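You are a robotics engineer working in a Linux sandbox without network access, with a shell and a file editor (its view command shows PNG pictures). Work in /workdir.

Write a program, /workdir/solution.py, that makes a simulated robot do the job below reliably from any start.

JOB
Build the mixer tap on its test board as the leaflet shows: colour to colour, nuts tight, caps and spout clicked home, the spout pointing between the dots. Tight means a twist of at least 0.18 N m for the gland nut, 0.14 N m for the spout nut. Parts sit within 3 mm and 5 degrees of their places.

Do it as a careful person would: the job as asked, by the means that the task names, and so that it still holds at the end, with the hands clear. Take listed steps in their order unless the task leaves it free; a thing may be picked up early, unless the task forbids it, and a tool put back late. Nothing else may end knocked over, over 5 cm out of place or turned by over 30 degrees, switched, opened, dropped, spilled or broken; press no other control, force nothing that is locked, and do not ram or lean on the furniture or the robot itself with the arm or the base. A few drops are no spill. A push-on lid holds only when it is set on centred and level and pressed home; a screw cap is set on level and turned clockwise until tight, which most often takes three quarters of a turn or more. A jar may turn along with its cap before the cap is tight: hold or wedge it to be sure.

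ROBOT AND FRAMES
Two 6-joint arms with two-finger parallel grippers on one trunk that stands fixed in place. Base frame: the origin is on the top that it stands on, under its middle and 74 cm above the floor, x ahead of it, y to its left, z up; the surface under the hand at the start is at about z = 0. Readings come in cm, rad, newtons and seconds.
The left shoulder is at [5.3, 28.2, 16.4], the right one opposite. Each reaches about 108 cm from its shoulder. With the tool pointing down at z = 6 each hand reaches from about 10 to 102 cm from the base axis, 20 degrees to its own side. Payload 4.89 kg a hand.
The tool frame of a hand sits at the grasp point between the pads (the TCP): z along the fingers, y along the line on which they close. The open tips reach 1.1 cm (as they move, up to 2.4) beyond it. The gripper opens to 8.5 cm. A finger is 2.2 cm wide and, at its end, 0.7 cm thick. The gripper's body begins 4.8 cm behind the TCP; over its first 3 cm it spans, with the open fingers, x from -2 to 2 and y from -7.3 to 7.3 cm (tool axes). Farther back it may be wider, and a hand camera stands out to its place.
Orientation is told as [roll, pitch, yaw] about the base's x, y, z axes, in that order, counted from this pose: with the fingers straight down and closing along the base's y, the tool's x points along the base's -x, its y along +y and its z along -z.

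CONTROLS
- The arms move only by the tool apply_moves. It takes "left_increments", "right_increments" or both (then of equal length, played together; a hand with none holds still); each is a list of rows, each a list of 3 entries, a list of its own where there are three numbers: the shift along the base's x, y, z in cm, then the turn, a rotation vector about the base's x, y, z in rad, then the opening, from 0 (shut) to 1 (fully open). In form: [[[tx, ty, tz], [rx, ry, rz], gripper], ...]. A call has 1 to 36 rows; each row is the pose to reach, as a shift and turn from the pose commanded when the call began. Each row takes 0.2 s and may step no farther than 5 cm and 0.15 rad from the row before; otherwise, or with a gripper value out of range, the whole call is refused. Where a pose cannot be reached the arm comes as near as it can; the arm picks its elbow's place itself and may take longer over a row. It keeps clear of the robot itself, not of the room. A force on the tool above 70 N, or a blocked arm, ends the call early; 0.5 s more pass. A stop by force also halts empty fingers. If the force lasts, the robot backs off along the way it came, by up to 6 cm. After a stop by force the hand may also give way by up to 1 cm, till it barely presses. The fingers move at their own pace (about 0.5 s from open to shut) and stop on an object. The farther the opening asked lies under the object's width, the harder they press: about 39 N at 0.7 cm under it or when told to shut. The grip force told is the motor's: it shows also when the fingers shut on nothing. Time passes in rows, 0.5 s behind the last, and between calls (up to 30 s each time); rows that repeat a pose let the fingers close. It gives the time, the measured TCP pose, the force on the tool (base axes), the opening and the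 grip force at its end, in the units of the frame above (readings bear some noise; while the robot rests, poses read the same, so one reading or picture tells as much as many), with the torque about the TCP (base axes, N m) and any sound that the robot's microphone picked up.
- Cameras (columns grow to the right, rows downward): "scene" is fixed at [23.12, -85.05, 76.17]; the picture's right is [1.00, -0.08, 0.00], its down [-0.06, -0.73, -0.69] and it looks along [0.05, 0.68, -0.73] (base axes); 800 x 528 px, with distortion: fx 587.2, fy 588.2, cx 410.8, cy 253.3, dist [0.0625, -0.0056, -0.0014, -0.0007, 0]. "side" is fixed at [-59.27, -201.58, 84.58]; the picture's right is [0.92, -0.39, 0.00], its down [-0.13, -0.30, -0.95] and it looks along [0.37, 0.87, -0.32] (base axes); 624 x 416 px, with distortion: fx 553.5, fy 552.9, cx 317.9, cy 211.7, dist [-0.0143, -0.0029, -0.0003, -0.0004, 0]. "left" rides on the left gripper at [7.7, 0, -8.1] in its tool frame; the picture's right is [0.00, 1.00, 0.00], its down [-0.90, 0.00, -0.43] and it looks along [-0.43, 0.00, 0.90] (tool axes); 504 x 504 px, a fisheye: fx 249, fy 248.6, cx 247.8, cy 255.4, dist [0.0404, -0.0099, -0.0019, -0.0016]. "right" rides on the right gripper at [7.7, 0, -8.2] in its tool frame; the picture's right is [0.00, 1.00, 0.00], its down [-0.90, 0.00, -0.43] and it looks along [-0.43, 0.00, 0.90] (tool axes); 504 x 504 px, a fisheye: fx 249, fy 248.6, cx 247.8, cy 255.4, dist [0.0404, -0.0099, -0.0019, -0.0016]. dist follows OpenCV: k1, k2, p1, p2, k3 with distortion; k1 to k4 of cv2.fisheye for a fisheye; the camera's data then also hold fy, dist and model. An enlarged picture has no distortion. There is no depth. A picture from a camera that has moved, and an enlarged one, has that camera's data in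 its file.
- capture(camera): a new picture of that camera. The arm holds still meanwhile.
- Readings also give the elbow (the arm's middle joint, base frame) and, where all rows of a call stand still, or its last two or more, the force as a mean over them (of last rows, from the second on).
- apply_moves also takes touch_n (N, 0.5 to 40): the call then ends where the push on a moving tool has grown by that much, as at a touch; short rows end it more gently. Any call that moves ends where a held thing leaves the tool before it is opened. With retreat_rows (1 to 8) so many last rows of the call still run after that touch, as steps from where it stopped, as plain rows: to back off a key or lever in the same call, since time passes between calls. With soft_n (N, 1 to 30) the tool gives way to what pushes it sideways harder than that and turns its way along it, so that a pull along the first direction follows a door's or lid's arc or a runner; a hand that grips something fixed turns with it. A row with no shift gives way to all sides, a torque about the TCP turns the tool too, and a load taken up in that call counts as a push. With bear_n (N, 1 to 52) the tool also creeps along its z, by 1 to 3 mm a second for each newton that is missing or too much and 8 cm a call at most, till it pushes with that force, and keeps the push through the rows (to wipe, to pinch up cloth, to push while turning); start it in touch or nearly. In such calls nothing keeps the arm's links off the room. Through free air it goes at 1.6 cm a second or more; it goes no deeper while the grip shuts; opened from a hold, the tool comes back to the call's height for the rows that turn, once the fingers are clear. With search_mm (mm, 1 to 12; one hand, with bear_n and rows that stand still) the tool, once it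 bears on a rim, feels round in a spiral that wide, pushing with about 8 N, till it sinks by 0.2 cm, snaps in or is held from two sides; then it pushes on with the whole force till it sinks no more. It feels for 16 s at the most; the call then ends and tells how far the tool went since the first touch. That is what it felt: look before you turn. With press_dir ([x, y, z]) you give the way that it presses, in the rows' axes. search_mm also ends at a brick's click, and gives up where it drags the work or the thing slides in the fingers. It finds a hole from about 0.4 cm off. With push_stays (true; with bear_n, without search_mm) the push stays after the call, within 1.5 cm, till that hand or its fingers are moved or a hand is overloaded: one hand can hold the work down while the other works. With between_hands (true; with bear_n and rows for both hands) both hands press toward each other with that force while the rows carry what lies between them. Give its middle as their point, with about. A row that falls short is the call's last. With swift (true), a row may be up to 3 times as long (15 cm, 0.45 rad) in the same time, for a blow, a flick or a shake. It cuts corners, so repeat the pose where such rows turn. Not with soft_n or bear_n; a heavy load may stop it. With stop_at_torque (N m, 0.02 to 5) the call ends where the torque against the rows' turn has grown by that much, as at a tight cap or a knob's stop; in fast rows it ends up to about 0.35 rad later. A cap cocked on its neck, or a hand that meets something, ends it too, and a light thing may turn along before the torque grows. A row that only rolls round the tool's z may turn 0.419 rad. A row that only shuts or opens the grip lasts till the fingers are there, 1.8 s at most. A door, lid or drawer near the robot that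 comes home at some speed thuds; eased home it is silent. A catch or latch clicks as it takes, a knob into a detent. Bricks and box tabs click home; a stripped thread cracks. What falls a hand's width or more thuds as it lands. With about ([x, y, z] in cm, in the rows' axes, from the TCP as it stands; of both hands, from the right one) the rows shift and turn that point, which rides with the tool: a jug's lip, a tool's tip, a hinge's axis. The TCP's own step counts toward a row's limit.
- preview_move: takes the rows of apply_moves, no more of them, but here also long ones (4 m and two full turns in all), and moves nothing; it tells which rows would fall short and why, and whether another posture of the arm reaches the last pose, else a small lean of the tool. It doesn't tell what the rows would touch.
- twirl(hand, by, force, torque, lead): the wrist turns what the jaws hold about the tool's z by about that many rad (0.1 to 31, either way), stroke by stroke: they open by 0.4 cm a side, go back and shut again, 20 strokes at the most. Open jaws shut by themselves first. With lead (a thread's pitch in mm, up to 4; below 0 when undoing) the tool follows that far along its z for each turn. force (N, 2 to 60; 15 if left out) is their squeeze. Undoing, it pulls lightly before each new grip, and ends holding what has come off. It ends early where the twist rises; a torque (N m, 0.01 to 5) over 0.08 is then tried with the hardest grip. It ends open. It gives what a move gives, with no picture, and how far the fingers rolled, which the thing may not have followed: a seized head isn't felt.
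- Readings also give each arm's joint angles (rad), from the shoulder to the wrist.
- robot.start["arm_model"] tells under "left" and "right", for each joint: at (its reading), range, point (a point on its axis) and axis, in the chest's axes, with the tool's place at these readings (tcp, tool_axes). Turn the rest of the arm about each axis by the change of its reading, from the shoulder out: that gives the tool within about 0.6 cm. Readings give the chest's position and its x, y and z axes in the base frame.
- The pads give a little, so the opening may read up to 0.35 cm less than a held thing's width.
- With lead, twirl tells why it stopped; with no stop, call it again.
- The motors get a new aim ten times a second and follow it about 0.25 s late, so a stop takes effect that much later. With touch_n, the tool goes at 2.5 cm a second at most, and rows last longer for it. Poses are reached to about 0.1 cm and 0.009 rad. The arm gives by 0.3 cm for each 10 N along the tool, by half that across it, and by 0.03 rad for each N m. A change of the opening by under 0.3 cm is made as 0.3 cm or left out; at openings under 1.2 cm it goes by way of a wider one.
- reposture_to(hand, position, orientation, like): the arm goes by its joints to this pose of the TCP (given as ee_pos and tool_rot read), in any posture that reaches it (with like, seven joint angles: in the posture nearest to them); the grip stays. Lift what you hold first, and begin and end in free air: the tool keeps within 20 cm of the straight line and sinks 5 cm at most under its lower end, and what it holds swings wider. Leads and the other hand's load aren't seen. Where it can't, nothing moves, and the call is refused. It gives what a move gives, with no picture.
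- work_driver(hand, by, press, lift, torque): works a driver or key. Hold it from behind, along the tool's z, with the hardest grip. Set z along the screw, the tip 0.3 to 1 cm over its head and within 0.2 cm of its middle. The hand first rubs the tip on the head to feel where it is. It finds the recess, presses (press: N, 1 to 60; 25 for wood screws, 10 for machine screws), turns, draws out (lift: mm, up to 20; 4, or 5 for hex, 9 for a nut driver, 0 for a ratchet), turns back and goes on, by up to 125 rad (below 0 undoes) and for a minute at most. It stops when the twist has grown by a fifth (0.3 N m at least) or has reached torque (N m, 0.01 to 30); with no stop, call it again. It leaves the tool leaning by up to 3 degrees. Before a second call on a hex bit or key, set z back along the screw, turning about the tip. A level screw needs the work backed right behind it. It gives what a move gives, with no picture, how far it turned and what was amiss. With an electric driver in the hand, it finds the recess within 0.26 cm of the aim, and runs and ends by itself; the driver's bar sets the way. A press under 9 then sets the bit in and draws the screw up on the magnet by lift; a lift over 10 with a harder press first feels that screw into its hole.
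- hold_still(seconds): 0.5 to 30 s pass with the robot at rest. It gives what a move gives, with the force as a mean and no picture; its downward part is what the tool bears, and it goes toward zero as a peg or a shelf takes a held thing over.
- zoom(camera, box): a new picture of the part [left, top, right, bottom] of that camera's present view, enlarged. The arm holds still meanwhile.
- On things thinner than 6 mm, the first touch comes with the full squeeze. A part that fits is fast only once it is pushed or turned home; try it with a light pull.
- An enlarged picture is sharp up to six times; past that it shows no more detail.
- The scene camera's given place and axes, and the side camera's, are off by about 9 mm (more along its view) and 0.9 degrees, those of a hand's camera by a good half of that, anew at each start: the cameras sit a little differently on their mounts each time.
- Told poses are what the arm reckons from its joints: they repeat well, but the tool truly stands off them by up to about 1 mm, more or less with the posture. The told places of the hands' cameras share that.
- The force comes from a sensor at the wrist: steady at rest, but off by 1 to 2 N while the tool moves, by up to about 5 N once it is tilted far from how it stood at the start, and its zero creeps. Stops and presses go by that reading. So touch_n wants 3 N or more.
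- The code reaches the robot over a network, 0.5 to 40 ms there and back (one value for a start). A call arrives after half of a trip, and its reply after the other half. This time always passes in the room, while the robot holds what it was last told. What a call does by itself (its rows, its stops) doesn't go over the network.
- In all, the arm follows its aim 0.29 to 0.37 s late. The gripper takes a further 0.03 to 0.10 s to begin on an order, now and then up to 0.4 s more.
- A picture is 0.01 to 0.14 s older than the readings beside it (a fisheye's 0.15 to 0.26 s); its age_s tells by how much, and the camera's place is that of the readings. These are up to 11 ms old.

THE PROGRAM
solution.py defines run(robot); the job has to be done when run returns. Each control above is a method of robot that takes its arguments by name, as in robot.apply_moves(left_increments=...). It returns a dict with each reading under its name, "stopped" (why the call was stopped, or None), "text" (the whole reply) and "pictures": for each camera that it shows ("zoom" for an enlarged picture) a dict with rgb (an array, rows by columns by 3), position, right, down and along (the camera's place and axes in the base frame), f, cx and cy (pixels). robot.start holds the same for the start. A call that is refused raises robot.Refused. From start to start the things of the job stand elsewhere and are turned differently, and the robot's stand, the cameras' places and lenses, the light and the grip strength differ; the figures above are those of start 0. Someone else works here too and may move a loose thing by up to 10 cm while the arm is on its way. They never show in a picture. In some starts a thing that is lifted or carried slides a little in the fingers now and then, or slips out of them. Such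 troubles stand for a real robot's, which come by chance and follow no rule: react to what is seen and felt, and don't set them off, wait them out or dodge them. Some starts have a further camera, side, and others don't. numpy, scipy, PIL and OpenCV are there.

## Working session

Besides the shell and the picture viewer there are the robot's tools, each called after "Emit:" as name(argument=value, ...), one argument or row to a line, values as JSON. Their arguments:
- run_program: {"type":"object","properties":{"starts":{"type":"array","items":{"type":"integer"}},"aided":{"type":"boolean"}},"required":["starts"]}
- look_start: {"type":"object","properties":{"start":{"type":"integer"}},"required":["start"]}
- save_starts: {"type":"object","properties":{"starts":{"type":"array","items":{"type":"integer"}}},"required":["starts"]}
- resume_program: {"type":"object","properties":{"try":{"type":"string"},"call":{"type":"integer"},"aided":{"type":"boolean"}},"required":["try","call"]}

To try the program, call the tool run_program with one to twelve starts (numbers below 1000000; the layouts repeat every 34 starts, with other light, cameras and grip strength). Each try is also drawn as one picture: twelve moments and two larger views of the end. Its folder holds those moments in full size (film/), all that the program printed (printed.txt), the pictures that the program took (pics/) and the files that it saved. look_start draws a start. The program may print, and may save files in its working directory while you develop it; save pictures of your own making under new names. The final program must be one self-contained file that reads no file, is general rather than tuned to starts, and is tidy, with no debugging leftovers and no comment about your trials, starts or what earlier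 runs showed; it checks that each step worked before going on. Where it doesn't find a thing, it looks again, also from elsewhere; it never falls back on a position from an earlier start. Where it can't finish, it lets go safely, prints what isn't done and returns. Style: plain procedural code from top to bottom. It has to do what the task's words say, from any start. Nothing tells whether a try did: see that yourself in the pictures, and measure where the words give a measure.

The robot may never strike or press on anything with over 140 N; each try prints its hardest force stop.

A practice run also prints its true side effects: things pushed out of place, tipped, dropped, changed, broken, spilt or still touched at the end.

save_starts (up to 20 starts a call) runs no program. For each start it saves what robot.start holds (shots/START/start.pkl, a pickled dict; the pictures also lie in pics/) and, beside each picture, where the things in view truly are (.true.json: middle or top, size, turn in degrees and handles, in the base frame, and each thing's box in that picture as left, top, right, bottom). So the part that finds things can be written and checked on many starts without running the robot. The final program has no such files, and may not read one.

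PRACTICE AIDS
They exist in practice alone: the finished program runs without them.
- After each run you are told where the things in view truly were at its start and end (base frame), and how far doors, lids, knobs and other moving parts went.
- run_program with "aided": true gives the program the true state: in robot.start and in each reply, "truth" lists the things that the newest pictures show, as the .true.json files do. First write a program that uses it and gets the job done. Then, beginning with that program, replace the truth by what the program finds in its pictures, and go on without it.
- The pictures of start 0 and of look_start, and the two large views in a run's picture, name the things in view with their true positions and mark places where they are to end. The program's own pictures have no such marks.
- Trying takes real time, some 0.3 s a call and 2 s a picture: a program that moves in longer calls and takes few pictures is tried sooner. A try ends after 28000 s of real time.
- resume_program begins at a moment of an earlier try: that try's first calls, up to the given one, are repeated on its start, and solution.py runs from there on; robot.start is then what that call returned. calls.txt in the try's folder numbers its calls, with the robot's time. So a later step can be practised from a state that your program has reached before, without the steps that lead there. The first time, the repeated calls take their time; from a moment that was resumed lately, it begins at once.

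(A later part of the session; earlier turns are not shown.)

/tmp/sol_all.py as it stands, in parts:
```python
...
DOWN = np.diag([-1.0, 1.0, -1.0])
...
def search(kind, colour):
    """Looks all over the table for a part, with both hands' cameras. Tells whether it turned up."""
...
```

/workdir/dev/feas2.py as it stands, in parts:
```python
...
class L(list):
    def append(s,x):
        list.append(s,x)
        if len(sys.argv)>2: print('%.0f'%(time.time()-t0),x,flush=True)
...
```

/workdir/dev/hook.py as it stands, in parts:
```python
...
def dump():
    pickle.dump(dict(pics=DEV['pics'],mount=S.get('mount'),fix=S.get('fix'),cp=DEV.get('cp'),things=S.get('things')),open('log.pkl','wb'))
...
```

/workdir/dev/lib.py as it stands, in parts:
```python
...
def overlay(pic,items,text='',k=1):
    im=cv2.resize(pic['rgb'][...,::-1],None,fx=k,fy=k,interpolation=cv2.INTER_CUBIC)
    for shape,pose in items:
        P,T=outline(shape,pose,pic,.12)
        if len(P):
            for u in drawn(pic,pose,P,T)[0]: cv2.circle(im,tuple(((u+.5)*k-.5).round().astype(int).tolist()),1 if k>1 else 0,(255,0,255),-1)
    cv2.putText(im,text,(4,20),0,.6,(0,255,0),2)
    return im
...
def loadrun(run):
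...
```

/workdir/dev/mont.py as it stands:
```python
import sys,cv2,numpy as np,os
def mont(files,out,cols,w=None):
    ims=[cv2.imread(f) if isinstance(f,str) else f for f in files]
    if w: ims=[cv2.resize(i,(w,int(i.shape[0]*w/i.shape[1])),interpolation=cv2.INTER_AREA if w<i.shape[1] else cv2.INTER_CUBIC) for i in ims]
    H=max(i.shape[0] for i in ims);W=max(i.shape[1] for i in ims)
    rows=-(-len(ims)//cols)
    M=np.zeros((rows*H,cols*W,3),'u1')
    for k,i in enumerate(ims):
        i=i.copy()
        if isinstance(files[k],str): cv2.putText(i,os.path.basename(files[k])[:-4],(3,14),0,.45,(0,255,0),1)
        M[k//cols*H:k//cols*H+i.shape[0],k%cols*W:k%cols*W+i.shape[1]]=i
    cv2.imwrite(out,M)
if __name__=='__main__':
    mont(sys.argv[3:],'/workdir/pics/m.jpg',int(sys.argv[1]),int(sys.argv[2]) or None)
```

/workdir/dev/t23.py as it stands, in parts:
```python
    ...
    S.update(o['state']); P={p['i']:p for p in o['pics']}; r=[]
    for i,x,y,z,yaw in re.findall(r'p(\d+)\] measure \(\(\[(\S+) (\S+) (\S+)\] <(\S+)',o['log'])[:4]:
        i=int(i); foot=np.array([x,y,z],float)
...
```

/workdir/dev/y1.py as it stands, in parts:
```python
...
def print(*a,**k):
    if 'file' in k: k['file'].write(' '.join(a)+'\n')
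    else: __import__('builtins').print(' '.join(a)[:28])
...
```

```bash
cd /workdir/dev; cat show.py; cat lib.py; cat y1.py; sed -n 1,104p ../src/b_shapes.py
```

```text
# show.py cols width run: ids... run: ids...   (id, a-b, suffix r = raw)
from lib import *
ims=[]
for a in sys.argv[3:]:
    if a.endswith(':'): name=a[:-1]; D=loadrun(name.replace('/','_start')); continue
    raw=a.endswith('r'); a=a.rstrip('r'); r=[int(x) for x in a.split('-')]
    for i in range(r[0],min(r[-1]+1,len(D['pics']))):
        p=D['pics'][i]; f=p['fits'][-1:]
        ims.append(overlay(p,[] if raw else [x[:2] for x in f],f"{name} p{i} [{p['call']}] {p['tag']} "+(f'{f[0][2]:.2f}' if f else '')))
mont(ims,'/workdir/pics/m.jpg',int(sys.argv[1]),int(sys.argv[2]))
import glob,sys,pickle,time,json
sys.path.insert(0,'/workdir/dev')
src=''.join(open(f).read() for f in sorted(glob.glob('/workdir/src/*.py')))
open('/tmp/sol_all.py','w').write(src)
exec(compile(src,'/tmp/sol_all.py','exec'))
np.set_printoptions(suppress=True,precision=3,linewidth=200)
from mont import mont
def overlay(pic,items,text='',k=1):
    im=cv2.resize(pic['rgb'][...,::-1],None,fx=k,fy=k,interpolation=cv2.INTER_CUBIC)
    for shape,pose in items:
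        P,T=outline(shape,pose,pic,.12)
        if len(P):
            for u in drawn(pic,pose,P,T)[0]: cv2.circle(im,tuple(((u+.5)*k-.5).round().astype(int).tolist()),1 if k>1 else 0,(255,0,255),-1)
    cv2.putText(im,text,(4,20),0,.6,(0,255,0),2)
    return im
def rundir(run):
    return sorted(glob.glob('/workdir/runs/*'))[-1] if run=='last' else (glob.glob(f'/workdir/runs/{run}') or glob.glob(f'/workdir/runs/{run}*'))[0]
def loadrun(run):
    d=rundir(run); D=pickle.load(open(d+'/log.pkl','rb'))
    F=sorted([f for f in glob.glob(d+'/pics/*_zoom.png') if '/000_' not in f],key=lambda f:int(f.split('/')[-1].split('_')[0]))
    F=F[-len(D['pics']):]
    class Lazy(dict):
        def __missing__(s,k):
            if k!='rgb': raise KeyError(k)
            s[k]=cv2.imread(s['file'])[...,::-1].copy(); return s[k]
    D['pics']=[Lazy(p,file=f,edges={}) for p,f in zip(D['pics'],F)]
    S['mount']=D['mount']; S['fix']=D.get('fix')
    return D
def loadstate(run,name):
    import zlib
    S.update(pickle.loads(zlib.decompress(pickle.load(open(rundir(run)+'/log.pkl','rb'))['cp'][name][1])),missed=[],shifts=0)
def parked(h,az=2.4):
    p=arm_points(h,np.array([[44,az*SIDE[h],44,0,0,0]])); return p[3][0],p[4][0]
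def profile(V,c,rs,zs,n=12,z0=0):
    from scipy.ndimage import maximum_filter
    a=np.linspace(0,2*PI,72,endpoint=False); R,Zz,A=np.meshgrid(rs,zs,a,indexing='ij'); out=[]
    for p in V:
        uv=project(p,np.stack([c[0]+R*np.cos(A),c[1]+R*np.sin(A),Zz+z0],-1)); t=unit(np.roll(uv,1,2)-np.roll(uv,-1,2))
        f=sample(edge_field(p['rgb'],1.),uv.reshape(-1,72,2)).reshape(*R.shape,3)
        out.append(np.maximum((-f[...,0]*(t[...,0]**2-t[...,1]**2)-f[...,1]*2*t[...,0]*t[...,1])/(f[...,2]+60),0).mean(-1))
    m=np.mean(out,0); pk=sorted(np.argwhere(m==maximum_filter(m,5)),key=lambda k:-m[tuple(k)])[:n]
    return ' '.join(f'(r{rs[i]:.2f} z{zs[j]:.2f} {m[i,j]:.2f})' for i,j in pk)
_do,_run=do_step,run
def do_step(*st):
    i=STEPS.index(st)
    if i<S.get('step',0): return True
    S['step']=i; checkpoint(str(i)); DEV['tag']=st[0]; note('STEP',i,*st); r=_do(*st)
    if not r: note('!! FAILED',*st)
    elif i==18: note('ALL DONE'); checkpoint('end')
    return r
if 'STATE' in globals(): begin,survey=restore,lambda:True
def print(*a,**k):
    if 'file' in k: k['file'].write(' '.join(a)+'\n')
    else: __import__('builtins').print(' '.join(a)[:28])
def run(robot):
    try: _run(robot)
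    except Exception: note('!! CRASH',traceback.format_exc()[-700:])
    finally: dump()
# ---------------------------------------------------------------- shapes of the parts

def turned(profile, at=(0, 0, 0), axes=EYE, creases=True):
    """A solid of revolution from its (radius, height) profile, listed anticlockwise."""
    profile = np.array(profile, float)
    cells = np.round(profile * 50).astype(np.int32) + [0, 2]
    inside = np.zeros(cells.max(0)[::-1] + 3, np.uint8)
    inside = cv2.erode(cv2.fillPoly(inside, [cells], 1), np.ones((3, 3)))
    return {"profile": profile, "pose": (np.array(at, float), axes), "inside": inside > 0, "creases": creases}


def rod(start, end, radius, creases=True):
    along = np.subtract(end, start)
    axes = Rotation.align_vectors([unit(along)], [Z])[0].as_matrix()
    return turned([(0, 0), (radius, 0), (radius, length(along)), (0, length(along))], start, axes, creases)


def frame(corners):
    """The straight edges that join these corners."""
    return [rod(a, b, 0.04, False) for a, b in zip(corners, corners[1:] + corners[:1])]


SPAN = 7.5  # from the middle of the tap to either union
BOARD_TOP = 1.8
STAND_FLOOR = 0.3  # where the foot of the spout rests in its stand
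STAND_PLAY = 0.026  # by how much the spout's weight tips it there
DOTS = [(-4.5, 0, BOARD_TOP), (-4.5, -2 * SPAN, BOARD_TOP)]  # the board's origin lies under its left union
UNION = [(0, 0), (1.25, 0), (1.25, 3.1), (1.15, 3.23), (0.7, 3.23), (0.7, 4.4), (0.6, 4.6), (0.48, 4.6), (0, 4.6)]
END_COLUMN = [(1.3, 0), (1.9, 0), (1.9, 5.3), (1.54, 5.3), (1.54, 5.9), (1.46, 6.18), (1.22, 6.18), (1.16, 6.05),
              (1.16, 3.0), (0, 3.0), (0, 2.8), (1.3, 2.2)]
MID_COLUMN = [(0, 2.9), (1.9, 2.9), (1.9, 5.3), (1.6, 5.3), (1.6, 5.9), (1.52, 6.18), (1.33, 6.18), (1.27, 6.05),
              (1.27, 3.6), (0, 3.6)]
NECK = [(5.5 - 5.5 * np.cos(angle), 0, 13.5 + 5.5 * np.sin(angle)) for angle in np.linspace(0, PI, 13)]
SHAPES = {
    "board": [turned(UNION, (0, y, BOARD_TOP)) for y in (0, -2 * SPAN)]
             + [turned([(0, 0), (0.9, 0)], dot) for dot in DOTS],
    "board's trim": [rod((x, y, 0), (x, y, BOARD_TOP), 0.7) for x in (-6, 5) for y in (5, -20)]
                    + [rod((-0.5, y, 0), (-0.5, y, 0.6), 1.7) for y in (6.1, -21.1)],
    "leaflet": frame([(0, 21, 0.3), (0, -21, 0.3), (14, -21, 26.6), (14, 21, 26.6)]),
    "union": [turned(UNION)],
    "end column": [turned(END_COLUMN)],
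    "middle column": [turned(MID_COLUMN)],
    "stem": [turned([(0, 6.3), (0.4, 6.3), (0.4, 6.88), (0.32, 7.0), (0, 7.0)])],
    "wall rose": [turned([(1.55, 0), (2.8, 0), (2.8, 0.9), (1.8, 1.5), (1.3, 1.5), (1.3, 0.2)])],
    "union seal": [turned([(0.82, 0), (1.2, 0.03), (1.2, 0.75), (0.82, 0.8), (0.75, 0.68), (0.75, 0.12)])],
    "mixer body": [turned(END_COLUMN, (SPAN, 0, 0)), turned(MID_COLUMN), turned(END_COLUMN, (-SPAN, 0, 0)),
                   rod((1.5, 0, 4.15), (6, 0, 4.15), 1.05, False), rod((-6, 0, 4.15), (-1.5, 0, 4.15), 1.05, False)],
    "cartridge": [turned([(0, 0), (1.1, 0.1), (1.1, 2.95), (0.7, 3.0), (0.7, 4.35), (0.4, 4.4), (0.4, 6.88),
                          (0.32, 7.0), (0, 7.0)])],
    "gland nut": [turned([(1.55, 0), (1.87, 0), (1.87, 1.4), (0.85, 1.4), (0.78, 1.27), (0.78, 0.85),
                          (1.55, 0.85)])],
    "spout bush": [turned([(0.95, 0), (1.18, 0.1), (1.18, 3.15), (1.01, 3.2), (0.95, 3.05)])],
    "spout ring": [turned([(1.31, 0), (1.57, 0.05), (1.57, 0.73), (1.31, 0.8), (1.25, 0.68), (1.25, 0.12)])],
    "spout nut": [turned([(1.65, 0), (1.97, 0), (1.97, 2.0), (1.03, 2.0), (0.97, 1.86), (0.97, 1.5),
                          (1.65, 1.5)])],
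    "valve cover": [turned([(2.0, 0), (2.3, 0), (2.3, 1.0), (1.3, 2.0), (0.77, 2.0), (0.77, 1.0), (2.0, 1.0)])],
    "cross lever": [turned([(0.47, 0.1), (1.1, 0.05), (1.1, 1.74), (0.55, 1.8), (0.47, 1.65)]),
                    rod((0.9, 0, 1.0), (3.4, 0, 1.0), 0.38), rod((-3.4, 0, 1.0), (-0.9, 0, 1.0), 0.38)],
    "index cap": [turned([(0.45, 0), (0.95, 0), (0.95, 0.88), (0.75, 1.1), (0, 1.1), (0, 0.6), (0.45, 0.6)])],
    "spout": [turned([(0, 0), (0.87, 0), (0.87, 2.95), (1.31, 2.95), (1.31, 3.62), (1.1, 3.7), (0, 3.7)]),
              rod((0, 0, 3.7), NECK[0], 0.9, False), rod((11, 0, 12.5), NECK[-1], 0.9, False),
              rod((11, 0, 10.9), (11, 0, 12.5), 1.05)] + [rod(a, b, 0.9, False) for a, b in zip(NECK, NECK[1:])],
    "stand": [turned([(0, 0), (2.6, 0), (2.6, 3.3), (0, 3.3)])],
}
LONG = {"mixer body": 9.4, "cross lever": 3.4, "spout": 12.0}  # how far the parts that aren't round reach out
SOFT = ("union seal", "spout ring")
EITHER_WAY_UP = SOFT + ("spout bush",)


def height_of(shape, up=Z):
    """How far the shape reaches along this direction of its own frame."""
    heights = []
    for piece in shape:
        origin, axes = piece["pose"]
        along = axes[:, 2] @ up
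        heights.append(origin @ up + (piece["profile"] @ [abs(1 - along ** 2) ** 0.5, along]).max())
    return max(heights)


def middle_of(shape):
    return np.array([height_of(shape, axis) - height_of(shape, -axis) for axis in EYE]) / 2


def radius_of(kind):
    return LONG.get(kind, SHAPES[kind][0]["profile"][:, 0].max())


def resting(shape, axes, place):
    """The pose in which the shape, turned to these axes, rests with its middle over a point of a level surface."""
    return place - axes @ middle_of(shape) * [1, 1, 0] + height_of(shape, -axes[2]) * Z, axes


def place_of(thing):
    """The point under the thing's middle, at the height of its lowest point."""
    origin, axes = thing["pose"]
    return origin - resting(thing["shape"], axes, np.zeros(3))[0]


def focus_of(thing):
    """The middle and the half width of a close picture of the thing."""
    height = height_of(thing["shape"])
    return thing["pose"][0] + 0.65 * height * thing["pose"][1][:, 2], max(radius_of(thing["kind"]), 0.35 * height) + 1.5
```

```bash
cd /workdir/dev; python show.py 3 500 061/67: 166 167 168 169 170 171; cat ../src/c_vision.py
```

```text
# ---------------------------------------------------------------- measuring in pictures

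def camera(picture):
    return chain(picture["told"], S["fix"][picture["hand"]])


def project(picture, points):
    eye, axes = camera(picture)
    seen = (points - eye) @ axes
    return seen[..., :2] / np.maximum(seen[..., 2:], 1e-3) * picture["f"] + picture["centre"]


def sample(image, pixels):
    """The image's values at an array (m, n, 2) of pixel positions; zero outside it."""
    return cv2.remap(image, np.clip(pixels, -9, 9999).astype(np.float32), None, cv2.INTER_LINEAR)


def edge_field(image, blur):
    """Per pixel, the colour gradient squared: its two double-angle components and its size."""
    smooth = cv2.GaussianBlur(image.astype(np.float32), (0, 0), blur)
    gx, gy = (cv2.Sobel(smooth, -1, i, 1 - i, scale=blur / 8) for i in (1, 0))
    xx, yy, xy = (gx * gx).sum(2), (gy * gy).sum(2), (gx * gy).sum(2)
    return np.dstack([xx - yy, 2 * xy, xx + yy])


def edges_of(picture, blur):
    blur = round(2 * max(blur, 1.0)) / 2
    if blur not in picture["edges"]:
        picture["edges"][blur] = edge_field(picture["rgb"], blur)
    return picture["edges"][blur]


def tip_reach(gap):
    """How far the finger tips stand beyond the TCP at this gap."""
    return 2.42 - 5.715 + np.sqrt(5.715 ** 2 - (gap / 2 - 0.64) ** 2)


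def in_sight(picture, points):
    """Which points lie inside the picture and are not behind the gripper."""
    pixels = project(picture, points)
    free = ((pixels > 3) & (pixels < len(picture["rgb"]) - 4)).all(-1)
    eye = S["mount"][picture["hand"]][0]
    rays = (points - picture["tool"][0]) @ picture["tool"][1] - eye
    for face in (1.2, 0.0, -1.2):
        share = (face - eye[0]) / np.minimum(rays[..., 0], -1e-6)
        wide, deep = abs(eye[1] + share * rays[..., 1]), eye[2] + share * rays[..., 2]
        back = tip_reach(picture["gap"]) + 0.1 - deep
        thick = 1.7 + 1.5 * np.maximum(back - 3.5, 0)
        finger = (back > 0) & (wide > picture["gap"] / 2 - 0.08) & (wide < picture["gap"] / 2 + thick)
        free &= ~((share < 1) & (finger | (deep < -3)))
    return free


def outline(shape, pose, picture, spacing=0.12):
    """Points and directions of the shape's edges that this picture can show."""
    eye = chain(inverse(pose), camera(picture))[0]
    points, tangents = [], []
    for piece in shape:
        origin, axes = piece["pose"]
        view = (eye - origin) @ axes
        for (r, z), (r2, z2) in zip(piece["profile"], np.roll(piece["profile"], -1, 0)):
            if r > 0 and piece["creases"]:
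                angle = np.linspace(0, 2 * PI, int(2 * PI * r / spacing) + 4, endpoint=False)
                spoke = np.c_[np.cos(angle), np.sin(angle), 0 * angle]
                points.append((r * spoke + z * Z) @ axes.T + origin)
                tangents.append(np.cross(Z, spoke) @ axes.T)
            if z2 - z > 0.3 and r > 0:
                grazing = (r + (r2 - r) * (view[2] - z) / (z2 - z)) / (length(view[:2]) + 1e-9)
                for sign in (-1, 1) if abs(grazing) < 1 else ():
                    spoke = turn(Z * (heading(view) + sign * np.arccos(grazing)))[:, 0]
                    line = np.linspace(r * spoke + z * Z, r2 * spoke + z2 * Z, int((z2 - z) / spacing) + 3)
                    points.append(line[1:-1] @ axes.T + origin)
                    tangents.append(unit(line[2:] - line[:-2]) @ axes.T)
    points, tangents = np.vstack(points), np.vstack(tangents)
    steps = np.cumsum(np.linspace(0.06, 0.25, 44))
    rays = points[:, None] + unit(eye - points)[:, None] * steps[:, None]
    visible = in_sight(picture, points @ pose[1].T + pose[0])
    for piece in shape:
        local = (rays[visible] - piece["pose"][0]) @ piece["pose"][1]
        rows, columns = piece["inside"].shape
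        row = np.clip(local[..., 2] * 50 + 2.5, 0, rows - 1).astype(int)
        column = np.minimum(np.hypot(local[..., 0], local[..., 1]) * 50 + 0.5, columns - 1).astype(int)
        visible[visible] = ~piece["inside"][row, column].any(1)
    return points[visible], tangents[visible]


def drawn(picture, pose, points, tangents):
    """Where an outline falls in the picture, and its normals there."""
    pixels = project(picture, points @ pose[1].T + pose[0])
    along = unit(project(picture, (points + 0.01 * tangents) @ pose[1].T + pose[0]) - pixels)
    return pixels, along[:, ::-1] * [1, -1]


def across(field, normals):
    """The part of the sampled edge field that lies across the outline, less the part along it."""
    nx, ny = normals.T
    return field[..., 0] * (nx * nx - ny * ny) + field[..., 1] * 2 * nx * ny


def slide_match(shape, pose, picture, reach, plane=(X, Y)):
    """Slides the shape in a plane to where its outline fits best. Gives that pose and the fit, 0 to 1."""
    scale = picture["f"] / length(pose[0] - camera(picture)[0])
    while True:
        step = max(reach / 14, 1 / scale)
        points, tangents = outline(shape, pose, picture)
        if len(points) < 20:
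            return pose, 0.0
        normals = drawn(picture, pose, points, tangents)[1]
        grid = np.arange(-np.ceil(reach / step), np.ceil(reach / step) + 1) * step
        shifts = (grid[:, None, None] * plane[0] + grid[:, None] * plane[1]).reshape(-1, 3)
        pixels = project(picture, points @ pose[1].T + pose[0] + shifts[:, None])
        field = sample(edges_of(picture, 0.45 * step * scale), pixels)
        fits = (across(field, normals) / (field[..., 2] + 12)).mean(1)
        pose = shifted(pose, shifts[fits.argmax()])
        if step * scale < 1.6:
            return pose, float(fits.max())
        reach = 2.5 * step


def best_match(shape, guesses, picture, reach, plane=(X, Y)):
    return max((slide_match(shape, guess, picture, reach, plane) for guess in guesses), key=lambda match: match[1])


def spin_match(shape, pose, picture):
    """Turns the shape about the upright through its origin to where its outline fits best."""
    yaws = np.arange(-PI / 12, PI / 12, 0.015)
    trials = []
    for sector in np.arange(12) * PI / 6:
        points, tangents = outline(shape, (pose[0], turn(sector * Z) @ pose[1]), picture, 0.25)
        for axes in turn((sector + yaws)[:, None] * Z) @ pose[1] if len(points) else ():
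            pixels, normals = drawn(picture, (pose[0], axes), points, tangents)
            field = sample(edges_of(picture, 1.5), pixels[None])
            trials.append(((across(field, normals) / (field[..., 2] + 12) - 0.15).sum(), axes))
    return pose[0], max(trials, key=lambda trial: trial[0], default=pose)[1]


def nearest_edges(field, pixels, normals, window):
    """For each outline pixel, the offset along its normal to the edge beside it, and that edge's weight."""
    offsets = np.arange(-window - 0.5, window + 0.6, 0.5)
    strip = sample(field, pixels + offsets[:, None, None] * normals)
    strength = cv2.GaussianBlur(np.sqrt(np.maximum(across(strip, normals), 0)), (1, 5), 0)
    low, mid, high = strength[:-2], strength[1:-1], strength[2:]
    peaks = mid * ((mid >= low) & (mid > high))
    best = (peaks / (1 + (offsets[1:-1, None] / window * 1.5) ** 2)).argmax(0), np.arange(len(pixels))
    fraction = (high - low)[best] / np.maximum(2 * (2 * mid - low - high)[best], 1e-6)
    return offsets[1:-1][best[0]] + 0.5 * np.clip(fraction, -1, 1), peaks[best] ** 2 / (peaks[best] ** 2 + 30)


def refine(shape, pose, pictures, shifts=(X, Y), turns=(), windows=(5, 3, 2)):
    """Fits the shape's outline to the pictures' edges, free along and about the given directions."""
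    freedoms = np.array([np.r_[v, 0, 0, 0] for v in shifts] + [np.r_[0, 0, 0, v] for v in turns])
    fields = [edges_of(picture, 1.0) for picture in pictures]
    for window in windows:
        outlines = [outline(shape, pose, picture, 0.08) for picture in pictures]
        if min(len(points) for points, _ in outlines) < 20:
            return pose, 0.0
        for _ in range(4):
            slopes, errors, weights = [], [], []
            for picture, field, (points, tangents) in zip(pictures, fields, outlines):
                pixels, normals = drawn(picture, pose, points, tangents)
                error, weight = nearest_edges(field, pixels, normals, window)
                arms = points @ pose[1].T
                moves = freedoms[:, None, :3] + np.cross(freedoms[:, None, 3:], arms)
                slopes.append(((project(picture, pose[0] + arms + 1e-4 * moves) - pixels) * normals).sum(2).T * 1e4)
                errors.append(error)
                weights.append(weight / (1 + (2 * error / window) ** 2))
            slope, error, weight = np.vstack(slopes), np.concatenate(errors), np.concatenate(weights)
            normal = (slope.T * weight) @ slope + 100 * np.eye(len(freedoms))
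            change = np.linalg.solve(normal, slope.T @ (weight * error)) @ freedoms
            pose = pose[0] + change[:3], turn(change[3:]) @ pose[1]
    return pose, float(min(weight.mean() for weight in weights))
```

View /workdir/pics/m.jpg

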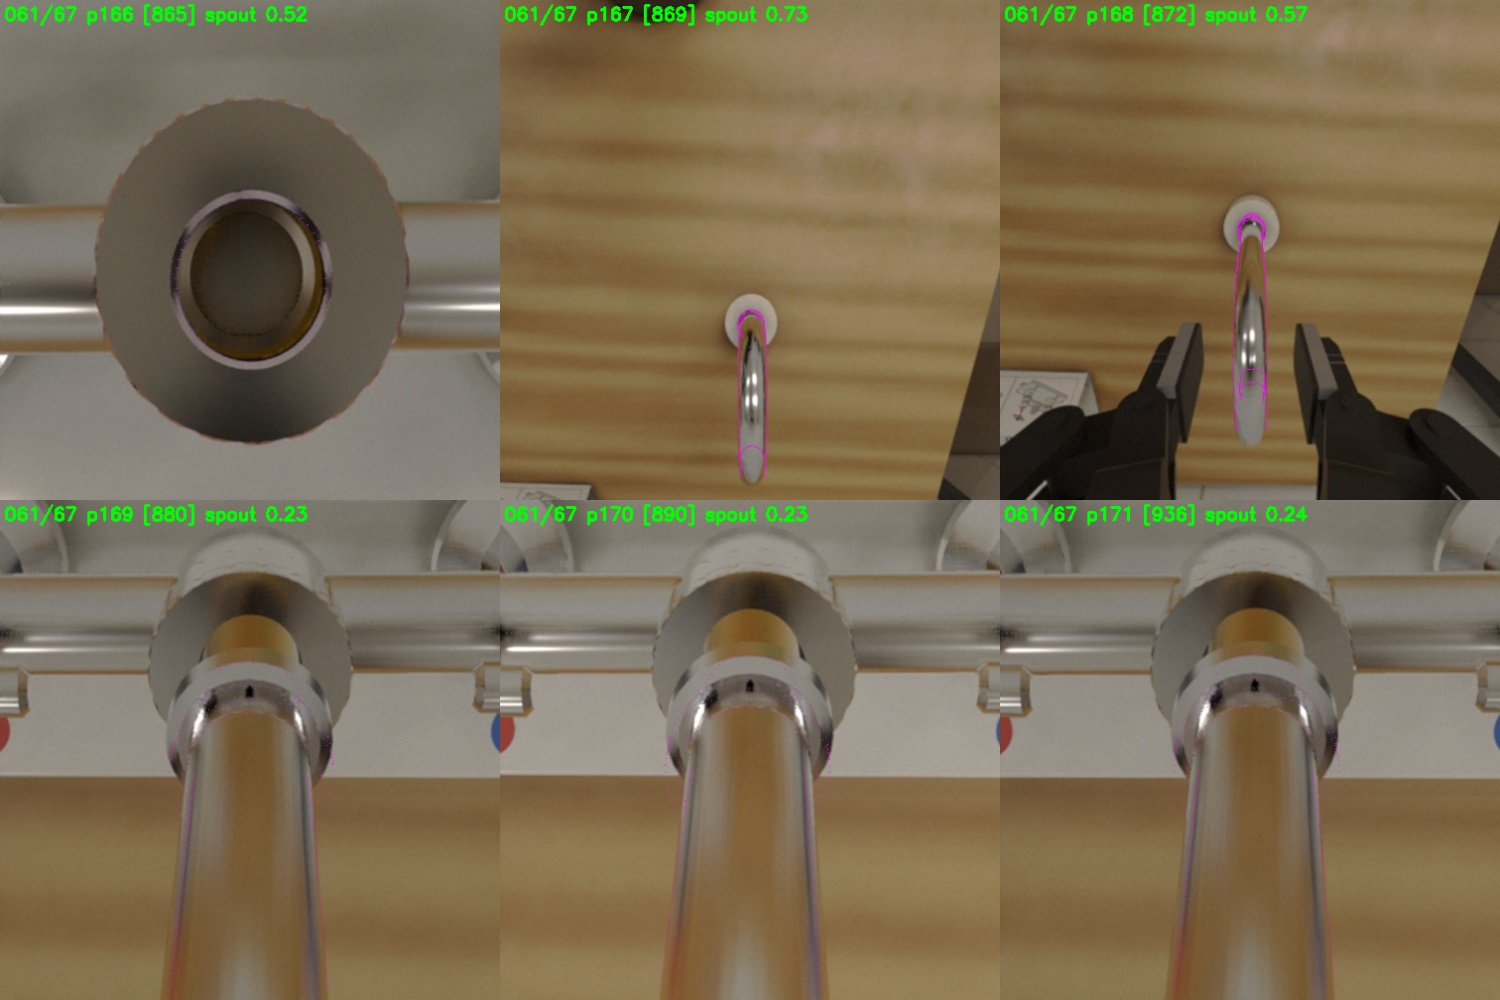

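```bash
cd /workdir/dev; cat hook.py | head -120; grep -h "swing_seen" ../runs/06[01]*/log.txt ../runs/05[5-9]*/log.txt | cut -c1-130 | head -60
```

```text
# ======== development hooks (not part of the final program)
import pickle,time,os,base64,zlib,traceback
np.set_printoptions(suppress=True,precision=2,linewidth=220,legacy='1.25')
DEV={'n':0,'pics':[],'t0':time.time(),'d':0}
def fmt(x):
    if isinstance(x,(float,np.floating)): return '%.2f'%x
    if isinstance(x,dict) and 'kind' in x: return brief(x)
    if isinstance(x,dict) and 'rgb' in x: return 'pic%d'%x['i']
    if isinstance(x,np.ndarray) and x.shape==(3,3):
        e=Rotation.from_matrix(x if x[2,2]>0 else x@DOWN).as_euler('ZYX',degrees=True); return ('' if x[2,2]>0 else 'd')+'<%.1f %.1f %.1f>'%tuple(e)
    if isinstance(x,np.ndarray): return '['+' '.join('%.2f'%v for v in x.ravel())+']'
    if isinstance(x,(tuple,list)): return '('+' '.join(map(fmt,x))+')'
    return str(x)
def brief(t): return '%s%s(%.1f,%.1f%s%s %.2f)'%(t['colour'][0]+'.' if t.get('colour') in('red','blue') else '',t['kind'][0]+t['kind'].split()[-1][:4],*t['pose'][0][:2],' y%.0f'%np.degrees(heading(t['pose'][1][:,0])) if len(t['shape'])>1 else '',' tilt%.0f'%np.degrees(tilt(t['pose'])) if tilt(t['pose'])>.1 else '',t['fit'])
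def note(*a):
    with open('log.txt','a') as f: print(f"[{DEV['n']} p{len(DEV['pics'])-1}]",*map(fmt,a),file=f)
_act=act
def act(control,**k):
    DEV['n']+=1
    assert DEV['n']<DEV.get('n0',0)+700,'too many calls'
    r=_act(control,**k)
    if control=='preview_move' and 'short' in r['text']: note('  preview',len(list(k.values())[0]),r['text'].split('(',1)[-1][:70])
    if control not in('zoom','capture','preview_move'):
        h=k.get('hand') or ('left' if 'left_increments' in k else 'right')
        o={a:b for a,b in k.items() if 'increments' not in a and a!='hand'}
        ex={a:b for a,b in r.items() if not a.startswith(('left_','right_','chest','stopped in')) and a not in('text','pictures','time_s','truth','stops so far','head pan, tilt') and 'joints allow' not in a and b is not None and 'mean' not in a}
        if 'tr' in DEV: DEV['tr'].append('%.2f:%.0f'%(r[h+'_ee_pos'][2],r[h+'_ft_force'][2])+('(%.0f)'%np.hypot(*r[h+'_ft_force'][:2]) if np.hypot(*r[h+'_ft_force'][:2])>6 else ''))
        if 'stopped' in ex: ex['stopped']=ex['stopped'].split(': ',1)[-1].replace('the force on the tool changed by as much as was asked','touch').split('; the commanded')[0].replace('the twist at the wrist rose to the torque asked for','tight')
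        odd=ex.get('stopped','touch') not in('touch','tight') or ex.get('heard','snap')!='snap' or any('reach' in a for a in ex)
        if ex or DEV.get('all'): note('!!' if odd else ' ',h[0],control[:5],np.array(r[h+'_ee_pos']),'F',np.array(r[h+'_ft_force']),'g',r[h+'_finger_gap'],str(ex)[:300])
    return r
_look=look
def look(*a,**k):
    p=_look(*a,**k); p['i']=len(DEV['pics']); p['call']=DEV['n']
    DEV['pics'].append({**{k:v for k,v in p.items() if k not in('rgb','edges')},'fits':[],'tag':DEV.get('tag','')})
    return p
_refine=refine
def refine(shape,pose,pictures,*a,**k):
    r=_refine(shape,pose,pictures,*a,**k)
    for p in pictures: DEV['pics'][p['i']]['fits'][:]=[(shape,r[0],r[1])]
    return r
_slide=slide_match
def slide_match(shape,pose,p,*a,**k):
    r=_slide(shape,pose,p,*a,**k); DEV['pics'][p['i']]['fits'][:]=[(shape,r[0],r[1])]; DEV['fit']=r[1]; return r
def checkpoint(name):
    DEV['n0']=DEV['n']
    note('CHECKPOINT',name,'t=%.0f'%S['reading']['time_s'],'real=%.0f'%(time.time()-DEV['t0']),'cpu=%.0f'%time.process_time())
    DEV.setdefault('cp',{})[name]=(DEV['n'],zlib.compress(pickle.dumps({k:v for k,v in S.items() if k not in('robot','reading')})))
def dump():
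    pickle.dump(dict(pics=DEV['pics'],mount=S.get('mount'),fix=S.get('fix'),cp=DEV.get('cp'),things=S.get('things')),open('log.pkl','wb'))
def restore(robot):
    S.update(pickle.loads(zlib.decompress(base64.b64decode(STATE[1]))),robot=robot,reading=robot.start,slipped=False,missed=[]); DEV['n']=DEV['n0']=STATE[0]
    if 'left_ee_pos' not in robot.start: act('hold_still',seconds=.5)
    for h in SIDE if S.pop('reaim',0) else (): S['aim'][h]=told_pose(h); S['gap'][h]=S['jaws'][h]=finger_gap(h)
_push=push
def push(h,stop,limit):
    DEV['tr']=[]; r=_push(h,stop,limit); note(' push',stop,limit,'->',r,*DEV.pop('tr')); return r
def spy(name,extra=lambda *a,**k:()):
    if name not in globals(): return
    f=globals()[name]
    def g(*a,**k):
        r=f(*a,**k); note(('!! ' if r is not None and not isinstance(r,tuple) and not r and name not in('examine','out_of_reach') else '')+name,r,*extra(*a,**k)); return r
    globals()[name]=g
for n in 'find_spout choose measure set_on tighten press_home seated deliver secure take_on_tap put_back look_round search make_room out_of_reach lift nudge raise_spout take_as_it_lies'.split(): spy(n)
spy('measured_seat',lambda *a:(DEV['fit'],))
for n in 'hold_seen','swing_seen': spy(n,lambda h,t:('nominal',t['hold'],'g',finger_gap(h),S['reading'][h+'_grip_force']))
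spy('examine',lambda h,k,c,p,f:(p,place_of(S['things'][-1])[2],DEV.pop('best',None)))
spy('carry_over',lambda h,t,g,e,s:(h,t['kind'],g,e))
_best=best_pose
def best_pose(k,g,pics):
    r=_best(k,g,pics); DEV['best']=r[0]
    for p in pics: DEV['pics'][p['i']]['fits'][:]=[(SHAPES[k],r[1],r[0][1])]
    return r
spy('pick',lambda *a:(DEV['fit'],))
spy('still_held',lambda h,t:(t['hold'],))
spy('calibrate',lambda h,u:(h,S['fix'][h]))
spy('find_leaflet',lambda h:(S['leaflet'],DEV['fit']))
spy('find_board',lambda *a:(S['board'],DEV['fit']))
_travel=travel
def travel(h,g,*o):
    r=_travel(h,g,*o)
    if not r:
        note('  no travel',h,g)
        if len(DEV.setdefault('cp',{}))<60: DEV['cp']['n%d'%DEV['n']]=(DEV['n'],zlib.compress(pickle.dumps({**{k:v for k,v in S.items() if k not in('robot','reading')},'goal':(h,g)})))
    return r
_add=add_things
def add_things(f):
    n=len(S['things']); _add(f); note('added',*sorted(S['things'][n:],key=lambda t:t['kind']))
[1050 p204] swing_seen (([7.65 -0.01 6.59] d<-90.0 0.0 -58.0>) 0.58) nominal ([7.84 0.00 6.31] d<-90.0 0.0 -60.0>) g 1.84 49.70
[922 p180] swing_seen (([7.66 -0.05 6.52] d<89.7 -0.2 59.2>) 0.55) nominal ([7.74 0.00 6.41] d<90.0 0.0 60.0>) g 1.85 42.10
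[1378 p207] swing_seen (([7.66 -0.10 6.57] d<-90.5 0.4 -58.1>) 0.53) nominal ([7.84 -0.00 6.31] d<-90.0 0.0 -60.0>) g 1.85 43.60
[935 p177] swing_seen (([7.61 -0.01 6.55] d<90.0 -0.0 58.6>) 0.56) nominal ([7.74 0.00 6.36] d<90.0 0.0 60.0>) g 1.84 50.80
[1064 p191] swing_seen (([7.65 -0.05 6.53] d<89.8 -0.2 59.1>) 0.59) nominal ([7.74 -0.00 6.41] d<90.0 0.0 60.0>) g 1.84 45.60
[1205 p240] swing_seen (([0.54 0.01 15.00] d<-0.0 3.7 -0.1>) 0.55) nominal ([0.00 0.00 15.01] d<-0.0 1.5 -0.0>) g 1.84 43.80
[1146 p221] swing_seen (([-0.02 -0.06 15.01] d<0.0 1.4 0.2>) 0.71) nominal ([0.00 0.00 15.01] d<0.0 1.5 -0.0>) g 1.83 44.20
[1142 p221] swing_seen (([-0.04 -0.00 15.01] d<0.0 1.3 0.0>) 0.72) nominal ([0.00 0.00 15.01] d<0.0 1.5 0.0>) g 1.83 50.30
[983 p189] swing_seen (([-0.20 0.10 15.01] d<-0.0 0.7 -0.4>) 0.68) nominal ([0.00 0.00 15.01] d<0.0 1.5 -0.0>) g 1.83 40.60
[920 p176] swing_seen (([-0.20 -0.01 15.01] d<0.0 0.7 0.0>) 0.71) nominal ([0.00 0.00 15.01] d<-0.0 1.5 0.0>) g 1.84 44.90
[1161 p253] swing_seen (([-0.04 0.09 15.01] d<-0.0 1.3 -0.4>) 0.72) nominal ([0.00 0.00 15.01] d<0.0 1.5 -0.0>) g 1.85 38.60
[866 p168] swing_seen (([0.02 -0.07 15.01] d<0.0 1.6 0.3>) 0.71) nominal ([0.00 0.00 15.01] d<0.0 1.5 -0.0>) g 1.84 39.40
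[932 p182] swing_seen (([-0.26 0.07 15.01] d<-0.0 0.4 -0.3>) 0.63) nominal ([0.00 0.00 15.01] d<0.0 1.5 -0.0>) g 1.85 40.80
[880 p169] swing_seen (([-0.11 0.06 15.01] d<-0.0 1.0 -0.2>) 0.45) nominal ([0.00 0.00 15.01] d<0.0 1.5 -0.0>) g 1.83 45.20
[890 p170] swing_seen (([-0.12 -0.03 15.01] d<0.0 1.0 0.1>) 0.48) nominal ([-0.11 0.06 15.01] d<-0.0 1.0 -0.2>) g 1.83 45.30
[936 p171] swing_seen (([-0.10 0.05 15.01] d<-0.0 1.1 -0.2>) 0.47) nominal ([-0.12 -0.03 15.01] d<0.0 1.0 0.1>) g 1.83 44.90
[1029 p185] swing_seen (([6.19 0.02 8.36] d<90.1 0.1 44.5>) 0.52) nominal ([6.25 0.00 8.31] d<90.0 0.0 45.0>) g 1.83 44.50
[942 p180] swing_seen (([-0.12 0.01 15.01] d<-0.0 1.0 -0.0>) 0.67) nominal ([0.00 0.00 15.01] d<-0.0 1.5 0.0>) g 1.83 40.00
[1111 p250] swing_seen (([4.86 0.25 10.21] d<91.4 2.5 32.2>) 0.49) nominal ([5.21 0.00 10.02] d<90.8 1.2 34.4>) g 1.82 43.80
[1121 p251] swing_seen (([4.86 0.27 10.21] d<91.4 2.6 32.3>) 0.33) nominal ([4.86 0.25 10.21] d<91.4 2.5 32.2>) g 1.82 43.30
[1167 p252] swing_seen (([4.93 0.29 10.17] d<91.5 2.7 32.7>) 0.32) nominal ([4.86 0.27 10.21] d<91.4 2.6 32.3>) g 1.82 44.60
[917 p169] swing_seen (([-0.13 0.07 15.01] d<-0.0 1.0 -0.3>) 0.60) nominal ([0.00 0.00 15.01] d<0.0 1.5 0.0>) g 1.85 41.10
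```

```bash
cd /workdir/dev; cat > sw.py <<'E'
from lib import *
ims=[]
for run,i in (('061_start67',169),('061_start66',182),('061_start132',240),('061_start87',250),('061_start87',251),('061_start87',252)):
    D=loadrun(run); p=D['pics'][i]
    print(run,p['rgb'].shape,p['tag'])
    f=p['fits'][-1]
    im=overlay(p,[f[:2]],f'{run} {i}',2)
    n=im.shape[0]; ims.append(im[n//8:-n//8,n//8:-n//8])
mont(ims,'/workdir/pics/m.jpg',3,600)
E
grep -H swing_seen ../runs/061*/log.txt | cut -c1-80; python sw.py
```

```text
../runs/061_start132/log.txt:[1205 p240] swing_seen (([0.54 0.01 15.00] d<-0.0 3
../runs/061_start59/log.txt:[1146 p221] swing_seen (([-0.02 -0.06 15.01] d<0.0 1
../runs/061_start60/log.txt:[1142 p221] swing_seen (([-0.04 -0.00 15.01] d<0.0 1
../runs/061_start61/log.txt:[983 p189] swing_seen (([-0.20 0.10 15.01] d<-0.0 0.
../runs/061_start62/log.txt:[920 p176] swing_seen (([-0.20 -0.01 15.01] d<0.0 0.
../runs/061_start63/log.txt:[1161 p253] swing_seen (([-0.04 0.09 15.01] d<-0.0 1
../runs/061_start65/log.txt:[866 p168] swing_seen (([0.02 -0.07 15.01] d<0.0 1.6
../runs/061_start66/log.txt:[932 p182] swing_seen (([-0.26 0.07 15.01] d<-0.0 0.
../runs/061_start67/log.txt:[880 p169] swing_seen (([-0.11 0.06 15.01] d<-0.0 1.
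../runs/061_start67/log.txt:[890 p170] swing_seen (([-0.12 -0.03 15.01] d<0.0 1.
../runs/061_start67/log.txt:[936 p171] swing_seen (([-0.10 0.05 15.01] d<-0.0 1.
../runs/061_start67/log.txt:[1029 p185] swing_seen (([6.19 0.02 8.36] d<90.1 0.1
../runs/061_start75/log.txt:[942 p180] swing_seen (([-0.12 0.01 15.01] d<-0.0 1.
../runs/061_start87/log.txt:[1111 p250] swing_seen (([4.86 0.25 10.21] d<91.4 2.
../runs/061_start87/log.txt:[1121 p251] swing_seen (([4.86 0.27 10.21] d<91.4 2.
../runs/061_start87/log.txt:[1167 p252] swing_seen (([4.93 0.29 10.17] d<91.5 2.
../runs/061_start92/log.txt:[917 p169] swing_seen (([-0.13 0.07 15.01] d<-0.0 1.
061_start67 (504, 504, 3) spout
061_start66 (504, 504, 3) spout
061_start132 (504, 504, 3) spout
061_start87 (504, 504, 3) spout
061_start87 (504, 504, 3) spout
061_start87 (504, 504, 3) spout
```

View /workdir/pics/m.jpg

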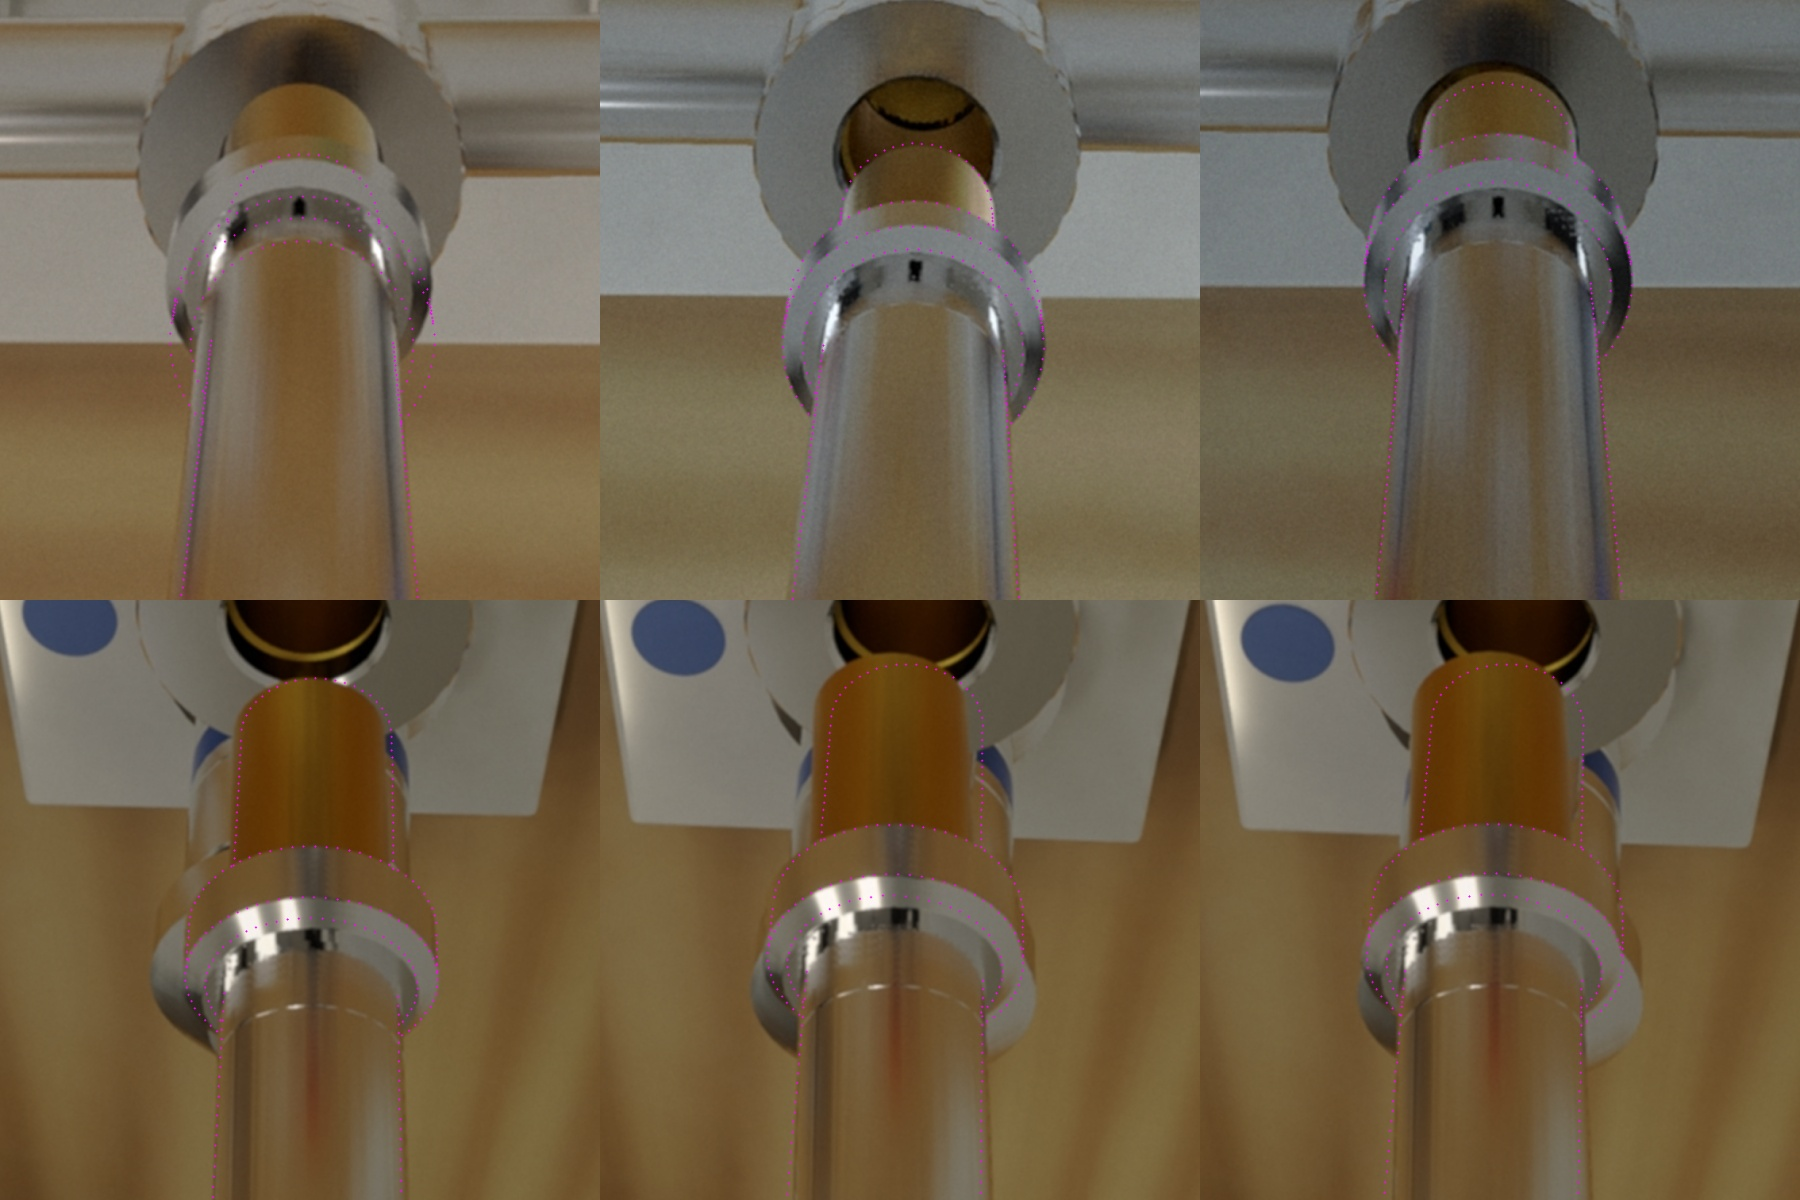

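```bash
cd /workdir/dev; cat > sw2.py <<'E'
from lib import *
import re as R
out=[]
for d in sorted(glob.glob('/workdir/runs/0[3-6]*')):
    try: L=open(d+'/log.txt').read().split('\n')
    except: continue
    ls=[l for l in L if 'swing_seen' in l or 'hold_seen' in l]
    if not ls: continue
    try: D=loadrun(d.split('/')[-1])
    except Exception as e: continue
    for l in ls:
        i=int(R.search(r' p(\d+)\]',l)[1])
        if i>=len(D['pics']): continue
        p=D['pics'][i]
        if p['tag']!='spout' or p['half']!=4: continue
        m=R.findall(r'\[(\S+) (\S+) (\S+)\] (d?)<(\S+) (\S+) (\S+)>',l)
        def P(m):
            a=Rotation.from_euler('ZYX',[float(x) for x in m[4:]],degrees=True).as_matrix()
            return np.array([float(x) for x in m[:3]]), a@DOWN if m[3] else a
        k=L.index(l); nxt=next((x for x in L[k:] if 'set_on' in x),'')
        p['rgb']
        out.append(dict(run=d.split('/')[-1],i=i,p={k:v for k,v in p.items() if k!='fits'},seen=P(m[0]),nom=P(m[1]),fix=D['fix'],mount=D['mount'],ok='True' in nxt))
pickle.dump(out,open('/tmp/sw.pkl','wb'))
print(len(out)); 
for o in out: print(o['run'],o['i'],o['seen'][0],o['nom'][0],o['ok'])
E
python sw2.py | cut -c1-100 | tail -70
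```

```text
50
052_start21 196 [ 0.97  0.01 14.77] [ 0.    0.   15.01] False
052_start21 212 [ 0.11 -0.03 15.01] [ 0.    0.   15.01] True
052_start24 198 [-0.75 -0.03 15.02] [ 0.    0.   15.01] False
052_start24 209 [-0.44  0.07 15.02] [ 0.    0.   15.01] True
052_start25 184 [ 0.03  0.05 15.01] [ 0.    0.   15.01] True
052_start26 193 [ 0.03 -0.01 15.01] [ 0.    0.   15.01] True
052_start27 212 [ 0.07  0.02 15.01] [ 0.    0.   15.01] True
052_start28 192 [ 0.06  0.01 15.01] [ 0.    0.   15.01] True
052_start31 190 [-0.01 -0.02 15.01] [ 0.    0.   15.01] True
052_start32 215 [ 0.16 -0.06 15.01] [ 0.    0.   15.01] True
052_start33 184 [ 0.2  -0.02 15.01] [ 0.    0.   15.01] True
054_start41 189 [ 0.05  0.04 15.01] [ 0.    0.   15.01] True
054_start53 247 [ 5.06  0.17 10.11] [ 5.21 -0.   10.02] True
055_start34 216 [-0.12 -0.   15.01] [ 0.    0.   15.01] True
055_start35 183 [-0.05 -0.01 15.01] [ 0.    0.   15.01] True
055_start36 197 [-0.1   0.   15.01] [ 0.    0.   15.01] True
055_start37 184 [-0.08  0.05 15.01] [ 0.    0.   15.01] True
055_start38 220 [ 0.01 -0.14 15.01] [ 0.    0.   15.01] True
055_start39 191 [-0.04  0.07 15.01] [ 0.    0.   15.01] True
055_start40 344 [ 0.01 -0.02 15.01] [ 0.    0.   15.01] True
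055_start42 184 [-0.01 -0.04 15.01] [ 0.    0.   15.01] True
055_start43 202 [-0.17 -0.05 15.01] [ 0.    0.   15.01] True
055_start53 284 [ 4.9   0.26 10.19] [ 5.21  0.   10.02] True
056_start45 295 [ 0.05 -0.01 15.01] [ 0.    0.   15.01] True
056_start46 270 [-0.08 -0.05 15.01] [ 0.    0.   15.01] True
056_start47 251 [-0.06  0.09 15.01] [ 0.    0.   15.01] True
056_start48 266 [-0.2  -0.03 15.01] [ 0.    0.   15.01] True
056_start49 266 [-0.1  -0.05 15.01] [ 0.    0.   15.01] True
060_start51 204 [ 7.65 -0.01  6.59] [7.84 0.   6.31] True
060_start52 180 [ 7.66 -0.05  6.52] [7.74 0.   6.41] True
060_start56 207 [ 7.66 -0.1   6.57] [ 7.84 -0.    6.31] True
060_start57 177 [ 7.61 -0.01  6.55] [7.74 0.   6.36] True
060_start78 191 [ 7.65 -0.05  6.53] [ 7.74 -0.    6.41] True
061_start132 240 [ 0.54  0.01 15.  ] [ 0.    0.   15.01] True
061_start59 221 [-0.02 -0.06 15.01] [ 0.    0.   15.01] True
061_start60 221 [-0.04 -0.   15.01] [ 0.    0.   15.01] True
061_start61 189 [-0.2   0.1  15.01] [ 0.    0.   15.01] True
061_start62 176 [-0.2  -0.01 15.01] [ 0.    0.   15.01] True
061_start63 253 [-0.04  0.09 15.01] [ 0.    0.   15.01] True
061_start65 168 [ 0.02 -0.07 15.01] [ 0.    0.   15.01] True
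061_start66 182 [-0.26  0.07 15.01] [ 0.    0.   15.01] True
061_start67 169 [-0.11  0.06 15.01] [ 0.    0.   15.01] False
061_start67 170 [-0.12 -0.03 15.01] [-0.11  0.06 15.01] False
061_start67 171 [-0.1   0.05 15.01] [-0.12 -0.03 15.01] False
061_start67 185 [6.19 0.02 8.36] [6.25 0.   8.31] True
061_start75 180 [-0.12  0.01 15.01] [ 0.    0.   15.01] True
061_start87 250 [ 4.86  0.25 10.21] [ 5.21  0.   10.02] False
061_start87 251 [ 4.86  0.27 10.21] [ 4.86  0.25 10.21] False
061_start87 252 [ 4.93  0.29 10.17] [ 4.86  0.27 10.21] True
061_start92 169 [-0.13  0.07 15.01] [ 0.    0.   15.01] True
```

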